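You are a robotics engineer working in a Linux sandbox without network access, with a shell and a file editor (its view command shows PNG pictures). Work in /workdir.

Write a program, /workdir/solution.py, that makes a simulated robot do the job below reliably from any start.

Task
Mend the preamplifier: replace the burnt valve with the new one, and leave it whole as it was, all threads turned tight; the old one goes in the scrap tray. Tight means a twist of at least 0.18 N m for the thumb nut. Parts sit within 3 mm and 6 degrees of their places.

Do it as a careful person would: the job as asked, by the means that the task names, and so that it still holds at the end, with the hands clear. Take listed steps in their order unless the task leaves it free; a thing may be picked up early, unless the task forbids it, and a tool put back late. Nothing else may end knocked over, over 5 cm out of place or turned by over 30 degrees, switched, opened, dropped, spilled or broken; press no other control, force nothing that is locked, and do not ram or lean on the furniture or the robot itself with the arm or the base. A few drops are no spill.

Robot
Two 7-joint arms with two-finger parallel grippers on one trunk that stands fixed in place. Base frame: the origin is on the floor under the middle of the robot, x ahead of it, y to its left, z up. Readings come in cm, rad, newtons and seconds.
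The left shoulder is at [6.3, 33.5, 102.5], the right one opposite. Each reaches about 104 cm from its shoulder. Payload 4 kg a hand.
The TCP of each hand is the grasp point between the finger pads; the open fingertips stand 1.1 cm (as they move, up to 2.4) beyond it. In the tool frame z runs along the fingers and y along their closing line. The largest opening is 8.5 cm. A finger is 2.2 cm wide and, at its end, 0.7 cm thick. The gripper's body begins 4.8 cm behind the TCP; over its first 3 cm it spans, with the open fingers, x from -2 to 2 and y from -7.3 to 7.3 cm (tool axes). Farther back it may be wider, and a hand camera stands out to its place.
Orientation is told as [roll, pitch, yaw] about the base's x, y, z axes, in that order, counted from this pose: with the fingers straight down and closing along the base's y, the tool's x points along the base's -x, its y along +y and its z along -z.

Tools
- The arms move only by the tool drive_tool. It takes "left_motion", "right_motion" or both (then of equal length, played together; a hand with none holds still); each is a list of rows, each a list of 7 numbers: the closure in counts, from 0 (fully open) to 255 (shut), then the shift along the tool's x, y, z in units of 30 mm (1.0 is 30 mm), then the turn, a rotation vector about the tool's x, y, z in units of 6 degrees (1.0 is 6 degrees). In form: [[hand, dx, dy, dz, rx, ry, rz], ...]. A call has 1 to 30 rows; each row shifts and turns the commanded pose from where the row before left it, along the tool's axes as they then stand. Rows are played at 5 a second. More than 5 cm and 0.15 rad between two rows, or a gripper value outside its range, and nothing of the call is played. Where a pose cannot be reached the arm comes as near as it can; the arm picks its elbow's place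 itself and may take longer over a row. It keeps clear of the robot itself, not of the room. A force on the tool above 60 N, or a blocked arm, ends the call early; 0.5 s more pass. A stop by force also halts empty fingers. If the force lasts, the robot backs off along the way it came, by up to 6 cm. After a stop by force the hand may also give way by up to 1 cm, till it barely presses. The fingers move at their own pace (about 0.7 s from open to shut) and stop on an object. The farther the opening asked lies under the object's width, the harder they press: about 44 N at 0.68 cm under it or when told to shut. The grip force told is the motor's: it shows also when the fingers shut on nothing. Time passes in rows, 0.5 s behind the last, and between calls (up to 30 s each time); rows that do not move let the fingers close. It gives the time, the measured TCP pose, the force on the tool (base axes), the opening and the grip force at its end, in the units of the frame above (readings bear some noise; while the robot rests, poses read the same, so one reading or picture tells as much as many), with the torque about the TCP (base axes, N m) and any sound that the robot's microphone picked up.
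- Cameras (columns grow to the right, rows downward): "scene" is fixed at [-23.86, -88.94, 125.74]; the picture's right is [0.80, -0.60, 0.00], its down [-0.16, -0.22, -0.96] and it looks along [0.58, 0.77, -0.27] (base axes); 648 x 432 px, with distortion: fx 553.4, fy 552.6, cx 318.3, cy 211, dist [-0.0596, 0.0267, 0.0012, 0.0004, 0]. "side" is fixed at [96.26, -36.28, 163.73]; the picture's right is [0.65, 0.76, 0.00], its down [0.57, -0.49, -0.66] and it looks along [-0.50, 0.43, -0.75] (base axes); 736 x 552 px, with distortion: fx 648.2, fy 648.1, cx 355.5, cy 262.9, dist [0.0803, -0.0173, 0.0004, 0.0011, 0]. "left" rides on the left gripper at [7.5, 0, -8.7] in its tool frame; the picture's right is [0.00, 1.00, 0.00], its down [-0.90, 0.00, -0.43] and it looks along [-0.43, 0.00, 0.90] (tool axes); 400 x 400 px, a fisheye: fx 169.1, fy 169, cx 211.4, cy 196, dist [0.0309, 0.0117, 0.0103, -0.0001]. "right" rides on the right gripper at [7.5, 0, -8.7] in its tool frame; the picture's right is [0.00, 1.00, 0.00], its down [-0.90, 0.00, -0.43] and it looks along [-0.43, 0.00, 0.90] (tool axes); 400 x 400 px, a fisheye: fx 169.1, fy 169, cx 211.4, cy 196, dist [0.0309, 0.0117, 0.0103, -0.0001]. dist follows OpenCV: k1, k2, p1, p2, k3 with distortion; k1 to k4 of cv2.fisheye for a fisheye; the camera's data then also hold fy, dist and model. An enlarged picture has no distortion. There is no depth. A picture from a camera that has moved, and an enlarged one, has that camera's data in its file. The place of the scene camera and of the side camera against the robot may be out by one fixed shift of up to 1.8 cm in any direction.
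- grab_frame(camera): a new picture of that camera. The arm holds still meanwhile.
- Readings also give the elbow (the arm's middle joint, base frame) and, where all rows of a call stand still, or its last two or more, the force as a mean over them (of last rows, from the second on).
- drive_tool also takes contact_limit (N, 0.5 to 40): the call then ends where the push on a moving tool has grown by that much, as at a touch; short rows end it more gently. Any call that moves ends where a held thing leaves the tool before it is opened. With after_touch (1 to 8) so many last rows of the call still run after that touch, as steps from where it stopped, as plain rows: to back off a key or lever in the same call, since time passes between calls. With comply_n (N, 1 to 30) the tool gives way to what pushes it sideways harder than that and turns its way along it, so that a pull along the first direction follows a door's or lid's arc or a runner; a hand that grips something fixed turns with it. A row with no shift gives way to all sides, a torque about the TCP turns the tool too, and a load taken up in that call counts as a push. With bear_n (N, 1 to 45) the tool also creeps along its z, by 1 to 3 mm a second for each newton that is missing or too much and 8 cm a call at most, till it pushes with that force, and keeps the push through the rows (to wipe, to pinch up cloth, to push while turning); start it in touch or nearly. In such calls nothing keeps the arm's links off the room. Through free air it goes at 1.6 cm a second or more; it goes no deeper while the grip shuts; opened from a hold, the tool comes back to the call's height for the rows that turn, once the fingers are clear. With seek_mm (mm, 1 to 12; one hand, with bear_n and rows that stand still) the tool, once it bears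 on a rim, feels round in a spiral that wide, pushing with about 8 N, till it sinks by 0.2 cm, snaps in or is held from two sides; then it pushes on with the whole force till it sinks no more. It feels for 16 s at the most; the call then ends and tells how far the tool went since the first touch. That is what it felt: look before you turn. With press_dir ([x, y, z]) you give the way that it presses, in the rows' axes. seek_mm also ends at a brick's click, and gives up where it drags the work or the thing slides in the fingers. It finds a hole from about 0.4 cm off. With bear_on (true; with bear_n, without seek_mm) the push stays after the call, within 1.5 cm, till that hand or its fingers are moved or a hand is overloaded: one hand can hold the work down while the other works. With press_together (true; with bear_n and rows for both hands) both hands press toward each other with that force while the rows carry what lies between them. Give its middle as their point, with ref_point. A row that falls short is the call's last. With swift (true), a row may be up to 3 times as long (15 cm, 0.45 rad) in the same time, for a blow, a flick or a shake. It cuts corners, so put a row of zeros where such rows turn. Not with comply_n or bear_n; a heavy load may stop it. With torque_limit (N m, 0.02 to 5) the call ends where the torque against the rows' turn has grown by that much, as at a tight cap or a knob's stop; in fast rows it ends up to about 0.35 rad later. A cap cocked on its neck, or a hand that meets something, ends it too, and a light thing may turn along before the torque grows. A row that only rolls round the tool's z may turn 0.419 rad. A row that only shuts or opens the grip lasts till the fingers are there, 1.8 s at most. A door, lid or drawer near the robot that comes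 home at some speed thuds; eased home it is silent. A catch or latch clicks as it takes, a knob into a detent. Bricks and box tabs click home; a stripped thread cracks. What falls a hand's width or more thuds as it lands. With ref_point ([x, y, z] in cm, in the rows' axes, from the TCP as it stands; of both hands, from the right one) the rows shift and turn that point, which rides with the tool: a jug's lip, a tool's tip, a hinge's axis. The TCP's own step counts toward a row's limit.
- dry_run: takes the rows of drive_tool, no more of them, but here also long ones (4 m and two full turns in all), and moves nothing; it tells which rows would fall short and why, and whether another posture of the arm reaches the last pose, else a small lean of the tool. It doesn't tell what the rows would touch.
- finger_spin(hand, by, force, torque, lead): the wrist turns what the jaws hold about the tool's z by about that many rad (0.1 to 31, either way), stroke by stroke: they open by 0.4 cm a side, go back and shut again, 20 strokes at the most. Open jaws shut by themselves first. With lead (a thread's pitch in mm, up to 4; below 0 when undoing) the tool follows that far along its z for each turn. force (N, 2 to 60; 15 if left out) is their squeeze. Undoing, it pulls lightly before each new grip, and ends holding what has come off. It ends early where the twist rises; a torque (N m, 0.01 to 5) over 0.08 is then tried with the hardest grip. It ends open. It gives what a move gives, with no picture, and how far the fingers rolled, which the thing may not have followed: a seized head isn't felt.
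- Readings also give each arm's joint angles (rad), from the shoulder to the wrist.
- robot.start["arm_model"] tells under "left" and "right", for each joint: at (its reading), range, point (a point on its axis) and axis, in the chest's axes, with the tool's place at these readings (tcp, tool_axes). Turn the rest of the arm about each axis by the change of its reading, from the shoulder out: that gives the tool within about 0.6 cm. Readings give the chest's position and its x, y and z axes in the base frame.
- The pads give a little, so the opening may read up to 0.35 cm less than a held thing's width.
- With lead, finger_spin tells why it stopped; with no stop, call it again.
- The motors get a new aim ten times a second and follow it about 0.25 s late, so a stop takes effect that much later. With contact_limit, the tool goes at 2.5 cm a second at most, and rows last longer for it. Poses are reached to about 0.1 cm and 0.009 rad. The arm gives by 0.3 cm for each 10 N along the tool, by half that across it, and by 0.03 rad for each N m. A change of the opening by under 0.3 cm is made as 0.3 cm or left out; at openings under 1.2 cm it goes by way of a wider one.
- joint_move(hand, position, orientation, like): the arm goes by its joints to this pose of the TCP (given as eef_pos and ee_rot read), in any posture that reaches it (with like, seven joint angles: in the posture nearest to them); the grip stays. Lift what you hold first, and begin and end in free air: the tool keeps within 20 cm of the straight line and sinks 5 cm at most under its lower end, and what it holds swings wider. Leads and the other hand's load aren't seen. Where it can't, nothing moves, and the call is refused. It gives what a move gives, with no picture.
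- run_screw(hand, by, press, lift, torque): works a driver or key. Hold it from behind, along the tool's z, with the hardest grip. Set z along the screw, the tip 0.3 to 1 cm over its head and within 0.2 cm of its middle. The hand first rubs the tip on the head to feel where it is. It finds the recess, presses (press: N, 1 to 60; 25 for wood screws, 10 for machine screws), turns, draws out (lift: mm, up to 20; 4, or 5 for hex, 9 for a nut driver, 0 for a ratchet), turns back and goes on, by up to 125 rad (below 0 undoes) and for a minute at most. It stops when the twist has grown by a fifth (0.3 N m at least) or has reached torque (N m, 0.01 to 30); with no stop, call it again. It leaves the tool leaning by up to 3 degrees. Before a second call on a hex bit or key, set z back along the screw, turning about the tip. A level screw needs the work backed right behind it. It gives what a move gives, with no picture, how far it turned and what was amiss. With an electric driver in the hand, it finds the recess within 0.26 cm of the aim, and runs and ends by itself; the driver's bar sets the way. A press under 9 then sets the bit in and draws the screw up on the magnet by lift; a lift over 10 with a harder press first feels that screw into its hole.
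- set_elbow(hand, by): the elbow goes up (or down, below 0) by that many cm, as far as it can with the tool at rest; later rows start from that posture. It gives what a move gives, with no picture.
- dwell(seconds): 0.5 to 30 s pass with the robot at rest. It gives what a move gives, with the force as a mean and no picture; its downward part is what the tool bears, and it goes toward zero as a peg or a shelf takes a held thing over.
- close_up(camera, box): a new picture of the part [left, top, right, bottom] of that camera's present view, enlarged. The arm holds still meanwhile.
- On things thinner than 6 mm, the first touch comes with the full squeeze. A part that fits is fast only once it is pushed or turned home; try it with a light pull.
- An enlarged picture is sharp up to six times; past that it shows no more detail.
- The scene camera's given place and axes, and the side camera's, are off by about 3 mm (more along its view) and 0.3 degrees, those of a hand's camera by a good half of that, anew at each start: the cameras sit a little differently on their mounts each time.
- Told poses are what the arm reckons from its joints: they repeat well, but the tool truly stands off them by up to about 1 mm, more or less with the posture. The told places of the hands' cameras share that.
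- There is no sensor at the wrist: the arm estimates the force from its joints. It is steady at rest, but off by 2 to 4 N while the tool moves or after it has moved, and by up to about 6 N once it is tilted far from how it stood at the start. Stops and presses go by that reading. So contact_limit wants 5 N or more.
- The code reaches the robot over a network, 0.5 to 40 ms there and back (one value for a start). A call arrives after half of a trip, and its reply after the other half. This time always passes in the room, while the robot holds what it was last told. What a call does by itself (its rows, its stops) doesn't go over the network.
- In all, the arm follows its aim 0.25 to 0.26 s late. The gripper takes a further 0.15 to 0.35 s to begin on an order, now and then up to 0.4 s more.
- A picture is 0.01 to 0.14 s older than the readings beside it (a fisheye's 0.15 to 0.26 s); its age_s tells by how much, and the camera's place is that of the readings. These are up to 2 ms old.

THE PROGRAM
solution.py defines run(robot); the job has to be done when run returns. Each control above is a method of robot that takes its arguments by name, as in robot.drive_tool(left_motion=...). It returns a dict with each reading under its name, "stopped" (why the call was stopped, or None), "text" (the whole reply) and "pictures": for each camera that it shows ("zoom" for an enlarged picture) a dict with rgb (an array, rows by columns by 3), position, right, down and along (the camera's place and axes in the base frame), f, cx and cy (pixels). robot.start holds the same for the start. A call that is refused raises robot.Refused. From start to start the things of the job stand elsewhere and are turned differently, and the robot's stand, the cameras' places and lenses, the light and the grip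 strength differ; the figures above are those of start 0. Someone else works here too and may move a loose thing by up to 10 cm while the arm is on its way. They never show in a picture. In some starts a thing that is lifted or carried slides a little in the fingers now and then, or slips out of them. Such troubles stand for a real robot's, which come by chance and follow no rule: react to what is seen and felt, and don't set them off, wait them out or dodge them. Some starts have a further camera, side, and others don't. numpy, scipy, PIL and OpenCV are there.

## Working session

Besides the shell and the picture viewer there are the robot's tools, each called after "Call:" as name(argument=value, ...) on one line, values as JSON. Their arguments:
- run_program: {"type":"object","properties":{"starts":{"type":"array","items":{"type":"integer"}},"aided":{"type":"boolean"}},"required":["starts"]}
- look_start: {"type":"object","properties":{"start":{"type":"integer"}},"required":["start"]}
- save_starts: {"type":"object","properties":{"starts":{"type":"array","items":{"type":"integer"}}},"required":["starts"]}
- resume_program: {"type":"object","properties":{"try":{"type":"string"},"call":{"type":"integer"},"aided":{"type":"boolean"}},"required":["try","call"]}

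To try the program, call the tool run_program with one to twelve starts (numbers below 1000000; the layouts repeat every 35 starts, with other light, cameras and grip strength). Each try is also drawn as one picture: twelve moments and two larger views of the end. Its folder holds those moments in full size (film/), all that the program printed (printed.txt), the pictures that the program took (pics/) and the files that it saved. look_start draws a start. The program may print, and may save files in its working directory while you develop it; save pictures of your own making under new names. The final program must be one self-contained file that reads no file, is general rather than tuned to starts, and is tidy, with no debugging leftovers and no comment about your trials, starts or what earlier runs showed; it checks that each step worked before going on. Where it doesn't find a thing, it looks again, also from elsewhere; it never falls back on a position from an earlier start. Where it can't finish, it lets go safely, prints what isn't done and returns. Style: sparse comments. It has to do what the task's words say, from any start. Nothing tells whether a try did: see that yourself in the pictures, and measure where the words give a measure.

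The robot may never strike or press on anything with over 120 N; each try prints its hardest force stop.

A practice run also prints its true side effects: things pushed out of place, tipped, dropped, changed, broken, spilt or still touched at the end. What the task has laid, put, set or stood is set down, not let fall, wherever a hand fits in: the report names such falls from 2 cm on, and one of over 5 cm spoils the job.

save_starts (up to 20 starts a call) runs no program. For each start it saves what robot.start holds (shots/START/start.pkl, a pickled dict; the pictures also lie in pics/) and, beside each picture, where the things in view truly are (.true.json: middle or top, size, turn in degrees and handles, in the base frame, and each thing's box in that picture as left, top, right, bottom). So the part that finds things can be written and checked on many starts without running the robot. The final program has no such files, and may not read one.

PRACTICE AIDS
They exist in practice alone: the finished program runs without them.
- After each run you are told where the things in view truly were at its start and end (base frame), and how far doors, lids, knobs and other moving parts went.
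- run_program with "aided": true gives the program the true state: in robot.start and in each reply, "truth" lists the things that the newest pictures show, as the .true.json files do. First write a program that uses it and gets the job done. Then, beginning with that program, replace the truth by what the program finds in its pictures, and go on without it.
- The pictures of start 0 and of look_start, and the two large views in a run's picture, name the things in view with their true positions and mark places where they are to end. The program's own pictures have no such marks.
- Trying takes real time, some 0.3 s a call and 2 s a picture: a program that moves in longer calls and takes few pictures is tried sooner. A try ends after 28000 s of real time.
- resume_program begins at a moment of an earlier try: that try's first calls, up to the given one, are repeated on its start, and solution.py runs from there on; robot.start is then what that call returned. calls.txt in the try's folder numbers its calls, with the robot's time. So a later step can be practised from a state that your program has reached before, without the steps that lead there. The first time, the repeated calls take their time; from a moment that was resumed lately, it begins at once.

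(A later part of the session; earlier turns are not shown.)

```bash
cd /workdir && cp -r src src_v6 && cat dev/ed.py && cat build.sh && cat src/40_arm.py
```

```text
def sub(path, a, b):
    s = open(path).read()
    assert s.count(a) == 1, (path, a, s.count(a))
    open(path, 'w').write(s.replace(a, b))
def between(path, a, b, new):
    s = open(path).read()
    assert s.count(a) == 1, (path, a, s.count(a))
    i = s.index(a); j = s.index(b, i) if b else len(s)
    open(path, 'w').write(s[:i] + new + s[j:])
B, J, A, S, F, V, Z, D = ['/workdir/src/%s.py' % n for n in '50_bench 60_job 40_arm 30_shapes 35_fit 20_view 10_base 45_board'.split()]
#!/bin/bash
# build.sh            -> dev build;  build.sh final -> clean build;  build.sh RUN CALL -> dev build that replays a log
cd /workdir
if [ "$1" = final ]; then cat src/*.py > solution.py
else cat src/*.py dev/hook.py > solution.py
  [ -n "$2" ] && sed -i "s#^_REPLAY = None#_REPLAY = ('/workdir/runs/$1/log.pkl', $2)#" solution.py
  [ -n "$LIMIT" ] && sed -i "s#^_LIMIT = 9e99#_LIMIT = $(( $(date +%s) + 60 * $LIMIT ))#" solution.py
  [ -n "$FAULTS" ] && sed -i "s#^_FAULTS = {}#_FAULTS = $FAULTS#" solution.py
fi
python -m py_compile solution.py && wc -l solution.py


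def finger_length(width):
    return np.sqrt(5.7 ** 2 - (width / 2 - 0.63) ** 2) - 3.33


def hand_blocks(width):
    """Corners of the pads, the links and the palm in the tool's frame."""
    inner, tip = width / 2, finger_length(width)
    pad = block((-1.15, 1.15), (inner, inner + 0.8), (tip - 3.8, tip))
    link = np.vstack([block((-1.4, 1.4), (inner + 0.6, inner + 1.6), [tip - 2.0]),
                      block((-2.0, 2.0), (min(inner, 1.3), inner + 3.3), [-4.8])])[[0, 4, 1, 5, 2, 6, 3, 7]]
    return [pad, link, pad * (1, -1, 1), link * (1, -1, 1), block((-3.8, 2.0), (-6, 6), (-8, -5.3))]


@functools.cache
def hand_points(width):
    """Points all over the hand, with its camera, its rear box and the wrist."""
    blocks = [*hand_blocks(width)[:4], block((-6.2, 9.3), (-2, 2), (-12, -7.2)),
              block((4, 8.5), (-4.7, 4.7), (-17, -13.5)), block((-1.8, 1.8), (-6.4, 6.4), (-8, -5.3))]
    blocks += [block((-r, r), (-r, r), (z - 4, z)) for r, z in ((4.2, -8), (4.8, -14), (5.4, -20), (6, -26))]
    mixes = [np.column_stack([1 - t, t]) for t in (np.linspace(0, 1, n) for n in (9, 4, 3))]
    return np.vstack([np.einsum('ia,jb,kc,abcd->ijkd', *mixes, b.reshape(2, 2, 2, 3)).reshape(-1, 3) for b in blocks])


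class Arm:
    def __init__(self, robot, readings, side):
        self.robot, self.readings, self.side = robot, readings, side
        chest = pose(readings['chest position'], np.transpose(readings['chest axes']))
        model = readings['arm_model'][side]
        self.shoulder = apply(chest, model['point'][1])
        self.signs = np.resize([-np.sign(model['axis'][0][2]), 1], 7)
        self.closure, self.load, self.error, self.calibrated, self.still = 0, None, np.zeros(6), False, True
        self.lens = readings['pictures'][side]
        self.mount = inv(self.pose) @ pose(self.lens['position'], np.transpose([self.lens[k] for k in CAMERA_AXES]))

    def read(self, name):
        return np.array(self.readings[f'{self.side}_{name}'])

    @property
    def pose(self):
        return pose(self.read('eef_pos'), Rotation.from_euler('xyz', self.read('ee_rot')).as_matrix() @ DOWN)

    @property
    def width(self):
        return float(self.read('gripper_width'))

    @property
    def lost_load(self):
        return self.load is not None and self.width < 0.3

    def call(self, control, **arguments):
        if 'camera' in arguments and not self.still:
            self.call('dwell', seconds=0.5)
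        self.still = control == 'dwell' or 'camera' in arguments
        try:
            reply = getattr(self.robot, control)(**arguments)
        except self.robot.Refused as refusal:
            raise Trouble(f'{control} was refused: {refusal}') from None
        self.readings.update(reply)
        return reply

    def posture(self, T):
        """The wrist's distance from the shoulder, and joint angles with the elbow up and all roll in the last joint."""
        way = apply(T, (0, 0, -HAND_LENGTH)) - self.shoulder
        reach, azimuth = np.linalg.norm(way), np.arctan2(way[1], way[0])
        cosine = (UPPER_ARM ** 2 + reach ** 2 - FOREARM ** 2) / (2 * UPPER_ARM * reach)
        slant = np.arccos(way[2] / reach) - np.arccos(np.clip(cosine, -1, 1))
        out, up = np.hypot(*way[:2]) - UPPER_ARM * np.sin(slant), way[2] - UPPER_ARM * np.cos(slant)
        droop = (np.pi / 2 - np.arctan2(up, out)) % (2 * np.pi)
        wrist = pitched(-droop) @ yawed(-azimuth) @ T
        roll = yaw_of(wrist @ yawed(np.pi))
        return reach, self.signs * (-azimuth, slant, 0, droop - slant, 0, np.arccos(np.clip(wrist[2, 2], -1, 1)), roll)

    def strain(self, T):
        reach, q = self.posture(T)
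        if reach > 73.0 or abs(q[6]) > 2.7 or q[5] > 1.95 or q[3] > 2.45:
            return np.inf
        return 0.15 * max(reach - 68, 0) ** 2 + max(abs(q[6]) - 1.6, 0) + 10 * max(0.3 - q[1], 0)

    def within_reach(self, T, reach=69.0):
        way = apply(T, (0, 0, -HAND_LENGTH)) - self.shoulder
        excess = 1 - np.sqrt(max(reach ** 2 - way[2] ** 2, 0)) / np.hypot(*way[:2])
        return shift(*(-max(excess, 0) * way[:2])) @ T

    def outward(self, point):
        way = point - self.shoulder
        return np.arctan2(way[1], way[0])

    def rows(self, T, step):
        """Rows of a straight move that rolls the last joint the way it can go."""
        here = self.pose
        D = here[:3, :3].T @ T[:3, :3]
        roll = yaw_of(D)
        if abs(roll) > 0.3:
            needed = self.signs[6] * (self.posture(T)[1][6] - self.read('joint angles')[4::2].sum())
            roll += 2 * np.pi * round((needed - roll) / (2 * np.pi))
        swing, way = turn_of(D @ turn(-UP * roll)), (T - here)[:3, 3]
        n = int(max(1, np.ceil(np.linalg.norm(way) / step), np.ceil((abs(roll) + np.linalg.norm(swing)) / 0.14)))
        axes = [here[:3, :3] @ turn(swing * i / n) @ turn(UP * roll * i / n) for i in range(n + 1)]
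        return [[*(way @ a / n / 3), *np.degrees(turn_of(a.T @ b)) / 6] for a, b in zip(axes, axes[1:])]

    def drive(self, rows, **options):
        rows = [[self.closure, *map(float, row)] for row in rows]
        for first in range(0, len(rows), 30):
            reply = self.call('drive_tool', **{f'{self.side}_motion': rows[first:first + 30]}, **options)
            if self.lost_load:
                raise Trouble(f'the {self.load.name} left the fingers')
            if reply['stopped']:
                break
        return reply

    def at(self, T, distance=0.4, angle=0.04):
        return all(np.less(gap(self.pose, T), (distance, angle)))

    def go(self, T, step=None, leeway=0.4):
        for _ in range(2):
            if not self.at(T, 0.03, 0.003):
                stopped = self.drive(self.rows(T, step or (2.0 if self.load else 3.5)))['stopped']
                if stopped:
                    raise Trouble(stopped)
            if self.at(T, leeway, leeway / 10):
                return
        raise Trouble(f'the {self.side} hand falls short')

    def settle(self, T):
        """Work the play out of the last millimetre."""
        for _ in range(3):
            if self.at(T, 0.05, 0.006):
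                break
            self.drive([0.6 * np.array(row) for row in self.rows(T, 1.0)])

    def feel(self, T, step=0.2, limit=6.0):
        """Move toward T; tells whether a touch ended the move."""
        return bool(self.drive(self.rows(T, step), contact_limit=limit)['stopped'])

    def ease(self, T):
        """Go to T where something might be in the way."""
        for _ in range(3):
            before = self.pose
            if not self.feel(T, 0.5, 8.0) or self.at(T, 0.15):
                return self.go(T)
            if self.at(before):
                break
        raise Trouble(f'something is in the way of the {self.side} hand')

    def press(self, force, **options):
        return self.drive([[0] * 6] * 10, bear_n=force, press_dir=(-UP @ self.pose[:3, :3]).tolist(), **options)

    def swing(self, T):
        """Go to T by the joints, into the plain posture."""
        self.call('joint_move', hand=self.side, position=T[:3, 3].tolist(), like=self.posture(T)[1].tolist(),
                  orientation=Rotation.from_matrix(T[:3, :3] @ DOWN).as_euler('xyz').tolist())

    def jaws(self, width):
        self.closure = int(np.clip(255 * (1 - width / FULL_OPENING), 0, 255))
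        self.drive([[0] * 6])

    def view(self, picture, of_load=False):
        blocks = hand_blocks(self.width)
        if self.load and not of_load:
            blocks.append(apply(self.load.in_hand, self.load.corners))
        return View(picture, self.error, [apply(self.pose, corners) for corners in blocks])

    def look(self, camera=None):
        picture = self.call('grab_frame', camera=camera or self.side)['pictures'][camera or self.side]
        return View(picture) if camera else self.view(picture)

    def close_up(self, outline, T, margin=1.0, of_load=False):
        """An enlarged picture of an outline at T, with a margin in cm."""
        camera = self.pose @ self.mount
        whole = View({**self.lens, 'position': camera[:3, 3], **dict(zip(CAMERA_AXES, camera[:3, :3].T))})
        points = apply(T, outline(apply(inv(T), whole.eye))[:, 0])
        pixels = whole.project(points[:, None] + apply(pose(R=T[:3, :3]), margin * block((-1, 1), (-1, 1), [0])))
        size = self.lens['rgb'].shape[0]
        low, high = np.clip([pixels.min((0, 1)), pixels.max((0, 1))], 0, size)
        half = np.clip((high - low).max() / 2, size / 12, 0.38 * size)
        middle = np.clip((low + high) / 2, half, size - half)
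        box = np.round([*(middle - half), *(middle + half)]).astype(int).tolist()
        return self.view(self.call('close_up', camera=self.side, box=box)['pictures']['zoom'], of_load)
```

```bash
cd /workdir && cat runs/043_start774/printed.txt | head -60; cat runs/043_start779/printed.txt | head -60; cat dev/sheet.py
```

```text
Done: find the amplifier.
Done: take off the left nut.
Done: take off the right nut.
Done: take off the cage.
Done: take off the clamp bar.
Done: find the burnt valve.
Done: put the burnt valve in the tray.
Done: plug in the new valve.
Done: put back the clamp bar.
Done: put back the cage.
Done: screw on the left nut.
Trouble: the right nut left the fingers.
Trouble: something is in the way of the right hand.
Trouble: something is in the way of the right hand.
Trouble: something is in the way of the right hand.
Trouble: the right nut left the fingers.
Trouble: something is in the way of the right hand.
Done: screw on the right nut.
Done: find the amplifier.
Done: take off the left nut.
Trouble: something lies under the right nut.
Trouble: there is no place for the right nut.
Trouble: there is no place for the right nut.
Trouble: there is no place for the right nut.
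Trouble: there is no place for the right nut.
Trouble: there is no place for the right nut.
Trouble: there is no place for the right nut.
Trouble: there is no place for the right nut.
Not done: take off the right nut; take off the cage; take off the clamp bar; find the burnt valve; put the burnt valve in the tray; plug in the new valve; put back the clamp bar; put back the cage; screw on the left nut; screw on the right nut
import sys
from PIL import Image, ImageDraw
run=sys.argv[1]; names=sys.argv[2:]
import glob
n=len(names); cols=min(4,n); S=400 if n>3 else 600
W=Image.new('RGB',(cols*S,((n+cols-1)//cols)*S))
for i,nm in enumerate(names):
    f=glob.glob('/workdir/runs/%s/pics/%s_*.png'%(run,nm))[0]
    im=Image.open(f).convert('RGB').resize((S,S)); ImageDraw.Draw(im).text((3,3),nm,fill=(255,255,0))
    W.paste(im,((i%cols)*S,(i//cols)*S))
W.save('/workdir/dev/v.png')
```

```bash
cd /workdir && sed -n 640,890p runs/043_start774/calls.txt | cut -c1-200 | awk '{print}' | head -260 | cut -c1-130
```

```text
640 1318.0 s dwell
641 1318.0 s close_up
642 1321.2 s drive_tool
643 1327.1 s drive_tool
644 1327.8 s drive_tool
645 1328.9 s dwell
646 1328.9 s close_up
647 1329.7 s drive_tool
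648 1331.2 s drive_tool
649 1332.0 s drive_tool
650 1334.4 s drive_tool
651 1335.6 s drive_tool
652 1336.3 s drive_tool
653 1337.1 s drive_tool
654 1337.8 s drive_tool
655 1339.6 s drive_tool
656 1341.9 s drive_tool
657 1344.6 s drive_tool
658 1352.0 s drive_tool
659 1352.8 s drive_tool
660 1353.8 s dwell
661 1353.8 s close_up
662 1363.4 s drive_tool
663 1364.1 s drive_tool
664 1365.2 s dwell
665 1365.2 s close_up
666 1366.5 s drive_tool
667 1367.2 s drive_tool
668 1369.6 s drive_tool
669 1371.0 s drive_tool
670 1372.8 s drive_tool
671 1376.9 s drive_tool
672 1377.7 s drive_tool
673 1378.7 s dwell
674 1378.8 s grab_frame
675 1380.9 s drive_tool
676 1381.6 s drive_tool
677 1382.7 s dwell
678 1382.7 s close_up
679 1383.7 s close_up
680 1388.3 s drive_tool
681 1390.3 s drive_tool
682 1391.0 s drive_tool
683 1391.7 s drive_tool
684 1392.8 s dwell
685 1392.8 s close_up
686 1394.1 s drive_tool
687 1400.0 s drive_tool
688 1400.7 s drive_tool
689 1401.8 s dwell
690 1401.8 s close_up
691 1402.7 s drive_tool
692 1403.8 s drive_tool
693 1405.3 s dwell
694 1406.9 s drive_tool
695 1408.2 s drive_tool
696 1409.0 s drive_tool
697 1414.7 s drive_tool
698 1415.9 s drive_tool
699 1416.6 s drive_tool
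700 1417.7 s drive_tool
701 1418.7 s dwell
702 1418.8 s close_up
703 1420.0 s drive_tool
704 1425.9 s drive_tool
705 1427.1 s drive_tool
706 1428.6 s dwell
707 1429.7 s drive_tool
708 1431.0 s drive_tool
709 1440.5 s drive_tool
710 1441.3 s drive_tool
711 1442.2 s drive_tool
712 1443.2 s dwell
713 1443.2 s close_up
714 1444.1 s drive_tool
715 1444.8 s drive_tool
716 1450.9 s drive_tool
717 1451.6 s drive_tool
718 1452.7 s dwell
719 1452.7 s close_up
720 1453.7 s drive_tool
721 1455.4 s drive_tool
722 1456.1 s drive_tool
723 1457.8 s drive_tool
724 1458.5 s drive_tool
725 1459.3 s drive_tool
726 1460.2 s drive_tool
727 1460.9 s drive_tool
728 1462.9 s drive_tool
729 1465.0 s drive_tool
730 1467.0 s drive_tool
731 1470.3 s drive_tool
732 1471.3 s dwell
733 1471.3 s close_up
734 1478.4 s drive_tool
735 1479.9 s drive_tool
736 1480.9 s dwell
737 1480.9 s close_up
738 1482.1 s drive_tool
739 1482.8 s drive_tool
740 1483.5 s drive_tool
741 1486.2 s drive_tool
742 1487.3 s drive_tool
743 1489.6 s drive_tool
744 1490.3 s drive_tool
745 1492.2 s drive_tool
746 1493.0 s drive_tool
747 1494.0 s dwell
748 1494.1 s grab_frame
749 1495.1 s drive_tool
750 1496.2 s dwell
751 1496.2 s close_up
752 1497.2 s close_up
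753 1501.8 s drive_tool
754 1503.9 s drive_tool
755 1504.6 s drive_tool
756 1505.3 s drive_tool
757 1506.4 s dwell
758 1506.4 s close_up
759 1507.8 s drive_tool
760 1513.7 s drive_tool
761 1514.4 s drive_tool
762 1515.5 s dwell
763 1515.5 s close_up
764 1516.4 s drive_tool
765 1517.5 s drive_tool
766 1519.0 s dwell
767 1520.5 s drive_tool
768 1521.9 s drive_tool
769 1522.6 s drive_tool
770 1530.9 s drive_tool
771 1532.6 s drive_tool
772 1533.4 s drive_tool
773 1534.5 s drive_tool
774 1535.5 s dwell
775 1535.5 s close_up
776 1536.4 s drive_tool
777 1542.3 s drive_tool
778 1543.1 s drive_tool
779 1544.1 s dwell
780 1544.1 s close_up
781 1545.1 s drive_tool
782 1546.6 s drive_tool
783 1547.4 s drive_tool
784 1549.1 s drive_tool
785 1549.8 s drive_tool
786 1550.5 s drive_tool
787 1551.3 s drive_tool
788 1552.0 s drive_tool
789 1553.8 s drive_tool
790 1556.0 s drive_tool
791 1557.8 s drive_tool
792 1559.3 s dwell
793 1560.6 s drive_tool
794 1561.4 s drive_tool
795 1562.1 s drive_tool
796 1564.0 s drive_tool
797 1564.8 s drive_tool
798 1565.8 s dwell
799 1565.8 s grab_frame
800 1567.8 s drive_tool
801 1568.5 s drive_tool
802 1569.6 s dwell
803 1569.6 s close_up
804 1572.4 s drive_tool
805 1573.1 s drive_tool
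806 1574.2 s dwell
807 1574.2 s close_up
808 1577.3 s drive_tool
809 1578.0 s drive_tool
810 1579.0 s dwell
811 1579.1 s close_up
812 1581.9 s drive_tool
813 1584.2 s drive_tool
814 1584.9 s drive_tool
815 1586.0 s dwell
816 1586.0 s grab_frame
817 1588.2 s drive_tool
818 1588.9 s drive_tool
819 1589.9 s dwell
820 1590.0 s close_up
821 1593.1 s drive_tool
822 1593.9 s drive_tool
823 1594.9 s dwell
824 1594.9 s close_up
825 1596.1 s close_up
826 1596.9 s drive_tool
827 1598.2 s drive_tool
828 1598.9 s drive_tool
829 1599.9 s dwell
830 1600.0 s close_up
831 1602.5 s drive_tool
832 1603.2 s drive_tool
833 1603.9 s drive_tool
834 1604.9 s dwell
835 1605.0 s close_up
836 1606.2 s drive_tool
837 1612.7 s drive_tool
838 1613.4 s drive_tool
839 1614.4 s dwell
840 1614.4 s close_up
841 1615.2 s drive_tool
842 1616.8 s drive_tool
843 1617.9 s drive_tool
844 1619.5 s dwell
845 1620.6 s drive_tool
846 1622.7 s drive_tool
847 1623.7 s drive_tool
848 1628.8 s drive_tool
849 1629.5 s drive_tool
850 1631.4 s drive_tool
851 1632.5 s dwell
852 1632.5 s close_up
853 1633.7 s drive_tool
854 1639.4 s drive_tool
855 1640.1 s drive_tool
856 1641.2 s dwell
857 1641.2 s close_up
858 1642.0 s drive_tool
859 1643.5 s drive_tool
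860 1644.3 s drive_tool
861 1646.2 s drive_tool
862 1647.1 s drive_tool
863 1647.8 s drive_tool
864 1648.5 s drive_tool
865 1649.3 s drive_tool
866 1650.6 s drive_tool
867 1652.7 s drive_tool
868 1654.7 s drive_tool
869 1659.8 s drive_tool
870 1660.5 s drive_tool
871 1661.6 s dwell
872 1661.6 s close_up
873 1662.9 s drive_tool
874 1664.2 s drive_tool
875 1665.0 s drive_tool
876 1666.0 s dwell
877 1666.0 s close_up
878 1666.1 s close_up
879 1666.9 s drive_tool
880 1668.0 s drive_tool
881 1669.0 s drive_tool
882 1669.7 s drive_tool
883 1670.7 s dwell
884 1670.7 s close_up
885 1671.8 s drive_tool
886 1672.6 s drive_tool
887 1673.3 s drive_tool
888 1674.0 s drive_tool
889 1676.2 s drive_tool
890 1677.2 s dwell
```

```bash
cd /workdir && ls runs/043_start774/pics/*.png | sed 's#.*/##' | awk -F_ '$1>640' | tr '\n' ' '; ls runs/043_start774
```

```text
1001_zoom.png 1006_zoom.png 1020_zoom.png 1024_zoom.png 1035_zoom.png 1040_zoom.png 641_zoom.png 647_zoom.png 653_zoom.png 671_right.png 675_zoom.png 676_zoom.png 680_zoom.png 685_zoom.png 700_zoom.png 705_zoom.png 714_right.png 718_zoom.png 719_zoom.png 725_zoom.png 730_zoom.png 742_zoom.png 754_zoom.png 760_zoom.png 774_zoom.png 778_zoom.png 789_right.png 792_zoom.png 793_zoom.png 799_zoom.png 804_zoom.png 817_zoom.png 822_zoom.png 841_right.png 845_zoom.png 849_zoom.png 853_zoom.png 858_right.png 862_zoom.png 866_zoom.png 867_zoom.png 873_zoom.png 878_zoom.png 883_zoom.png 895_zoom.png 900_zoom.png 915_zoom.png 920_zoom.png 921_zoom.png 927_zoom.png 934_zoom.png 937_zoom.png 947_zoom.png 951_zoom.png 963_zoom.png 969_zoom.png 982_zoom.png 986_zoom.png calls.txt
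film
film.png
pics
printed.txt
solution.py
```

```bash
cd /workdir && python dev/sheet.py 043_start774 653 671 675 680 685 700 705 714 718 725 730 742 754 760 774 778
```

```text
(no output)
```

View /workdir/dev/v.png

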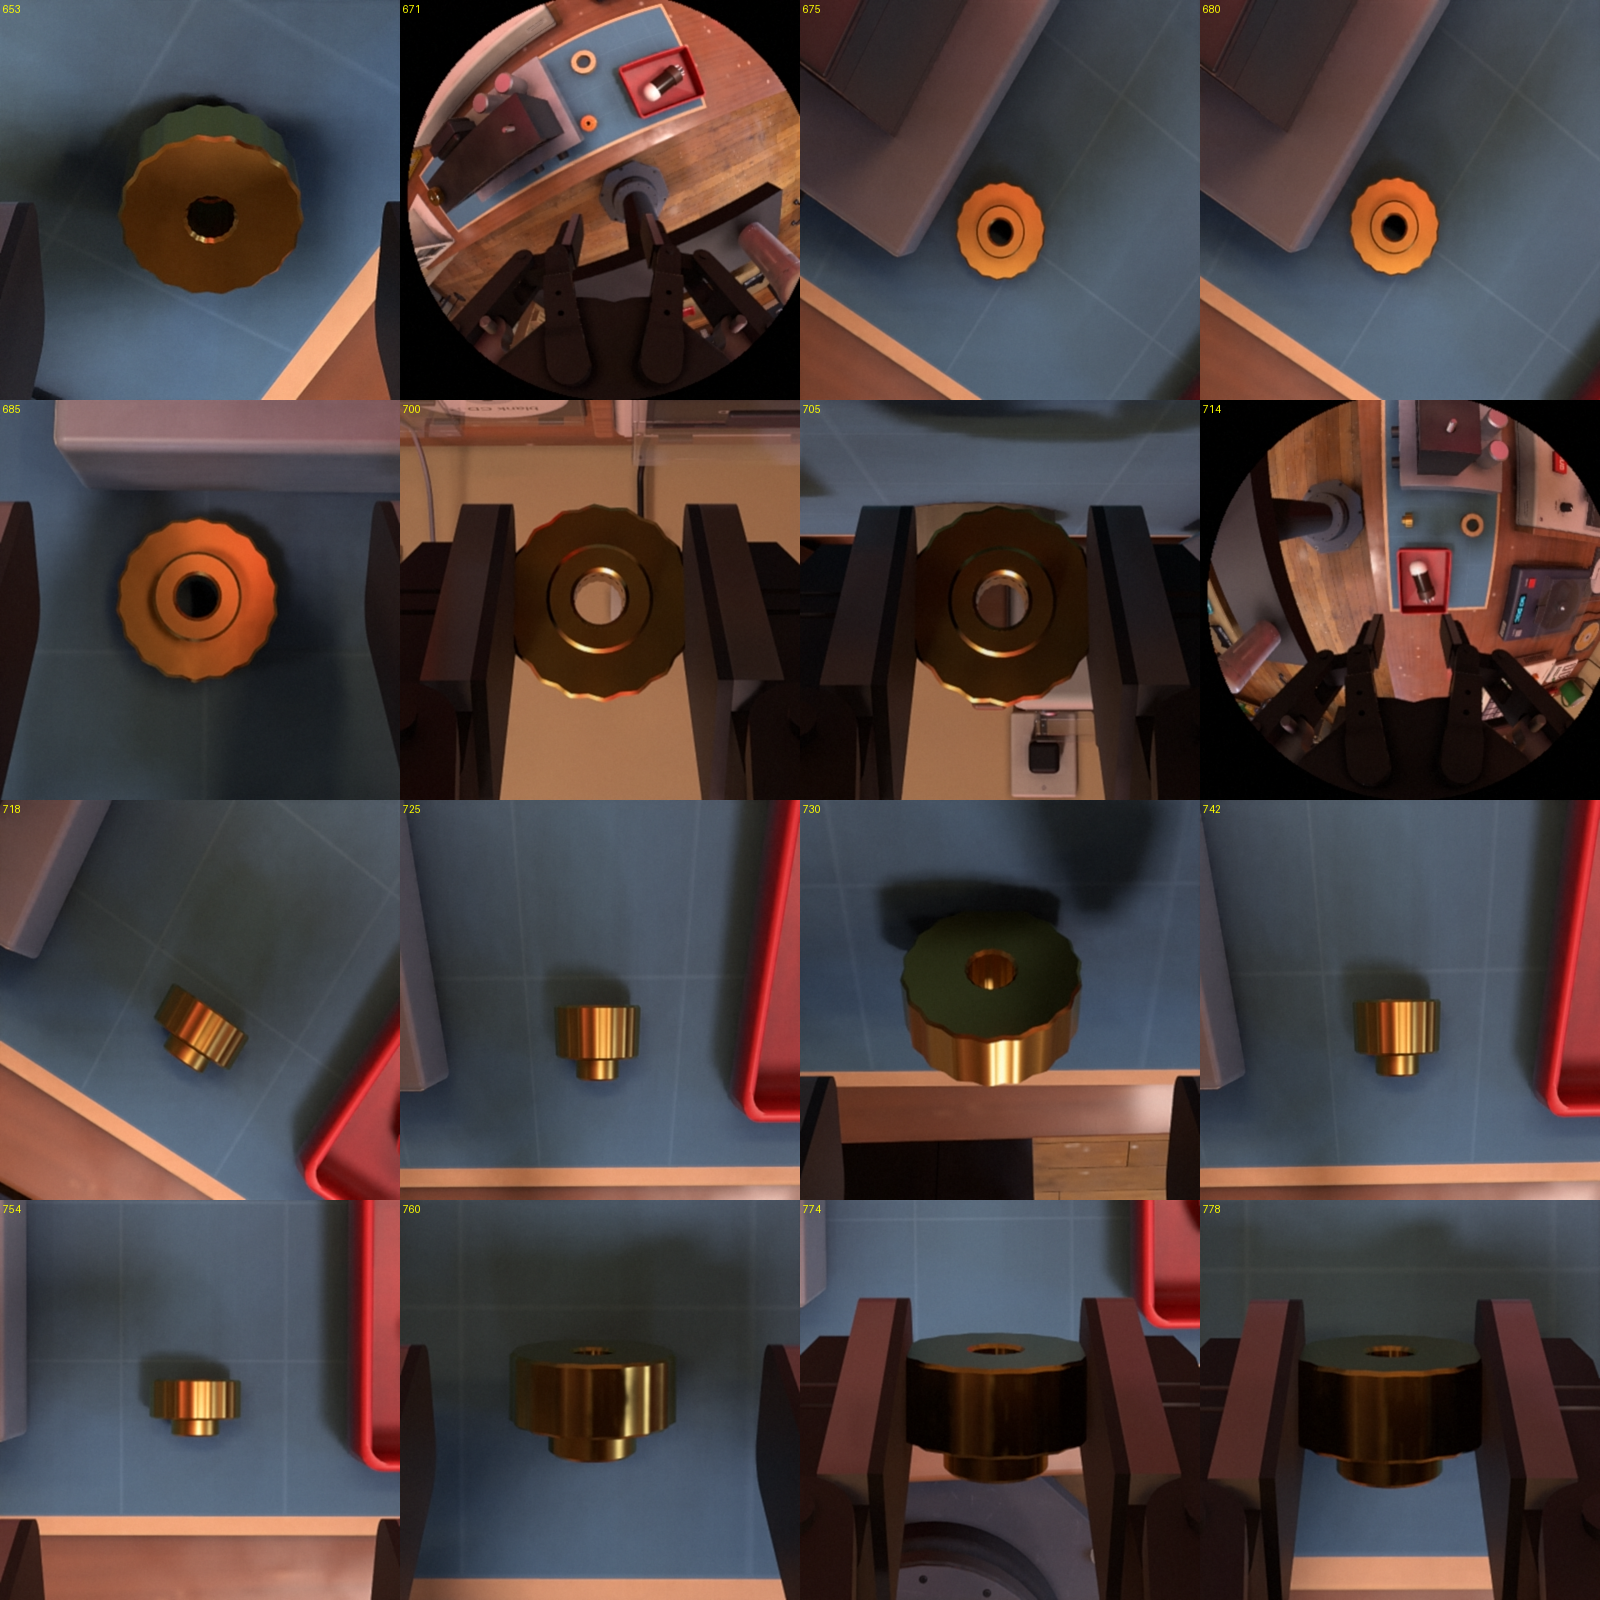

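```bash
cd /workdir && python dev/sheet.py 043_start774 789 793 799 804 817 822 841 845 849 853 858 862 867 873 878 883 895 900 915 920
```

```text
(no output)
```

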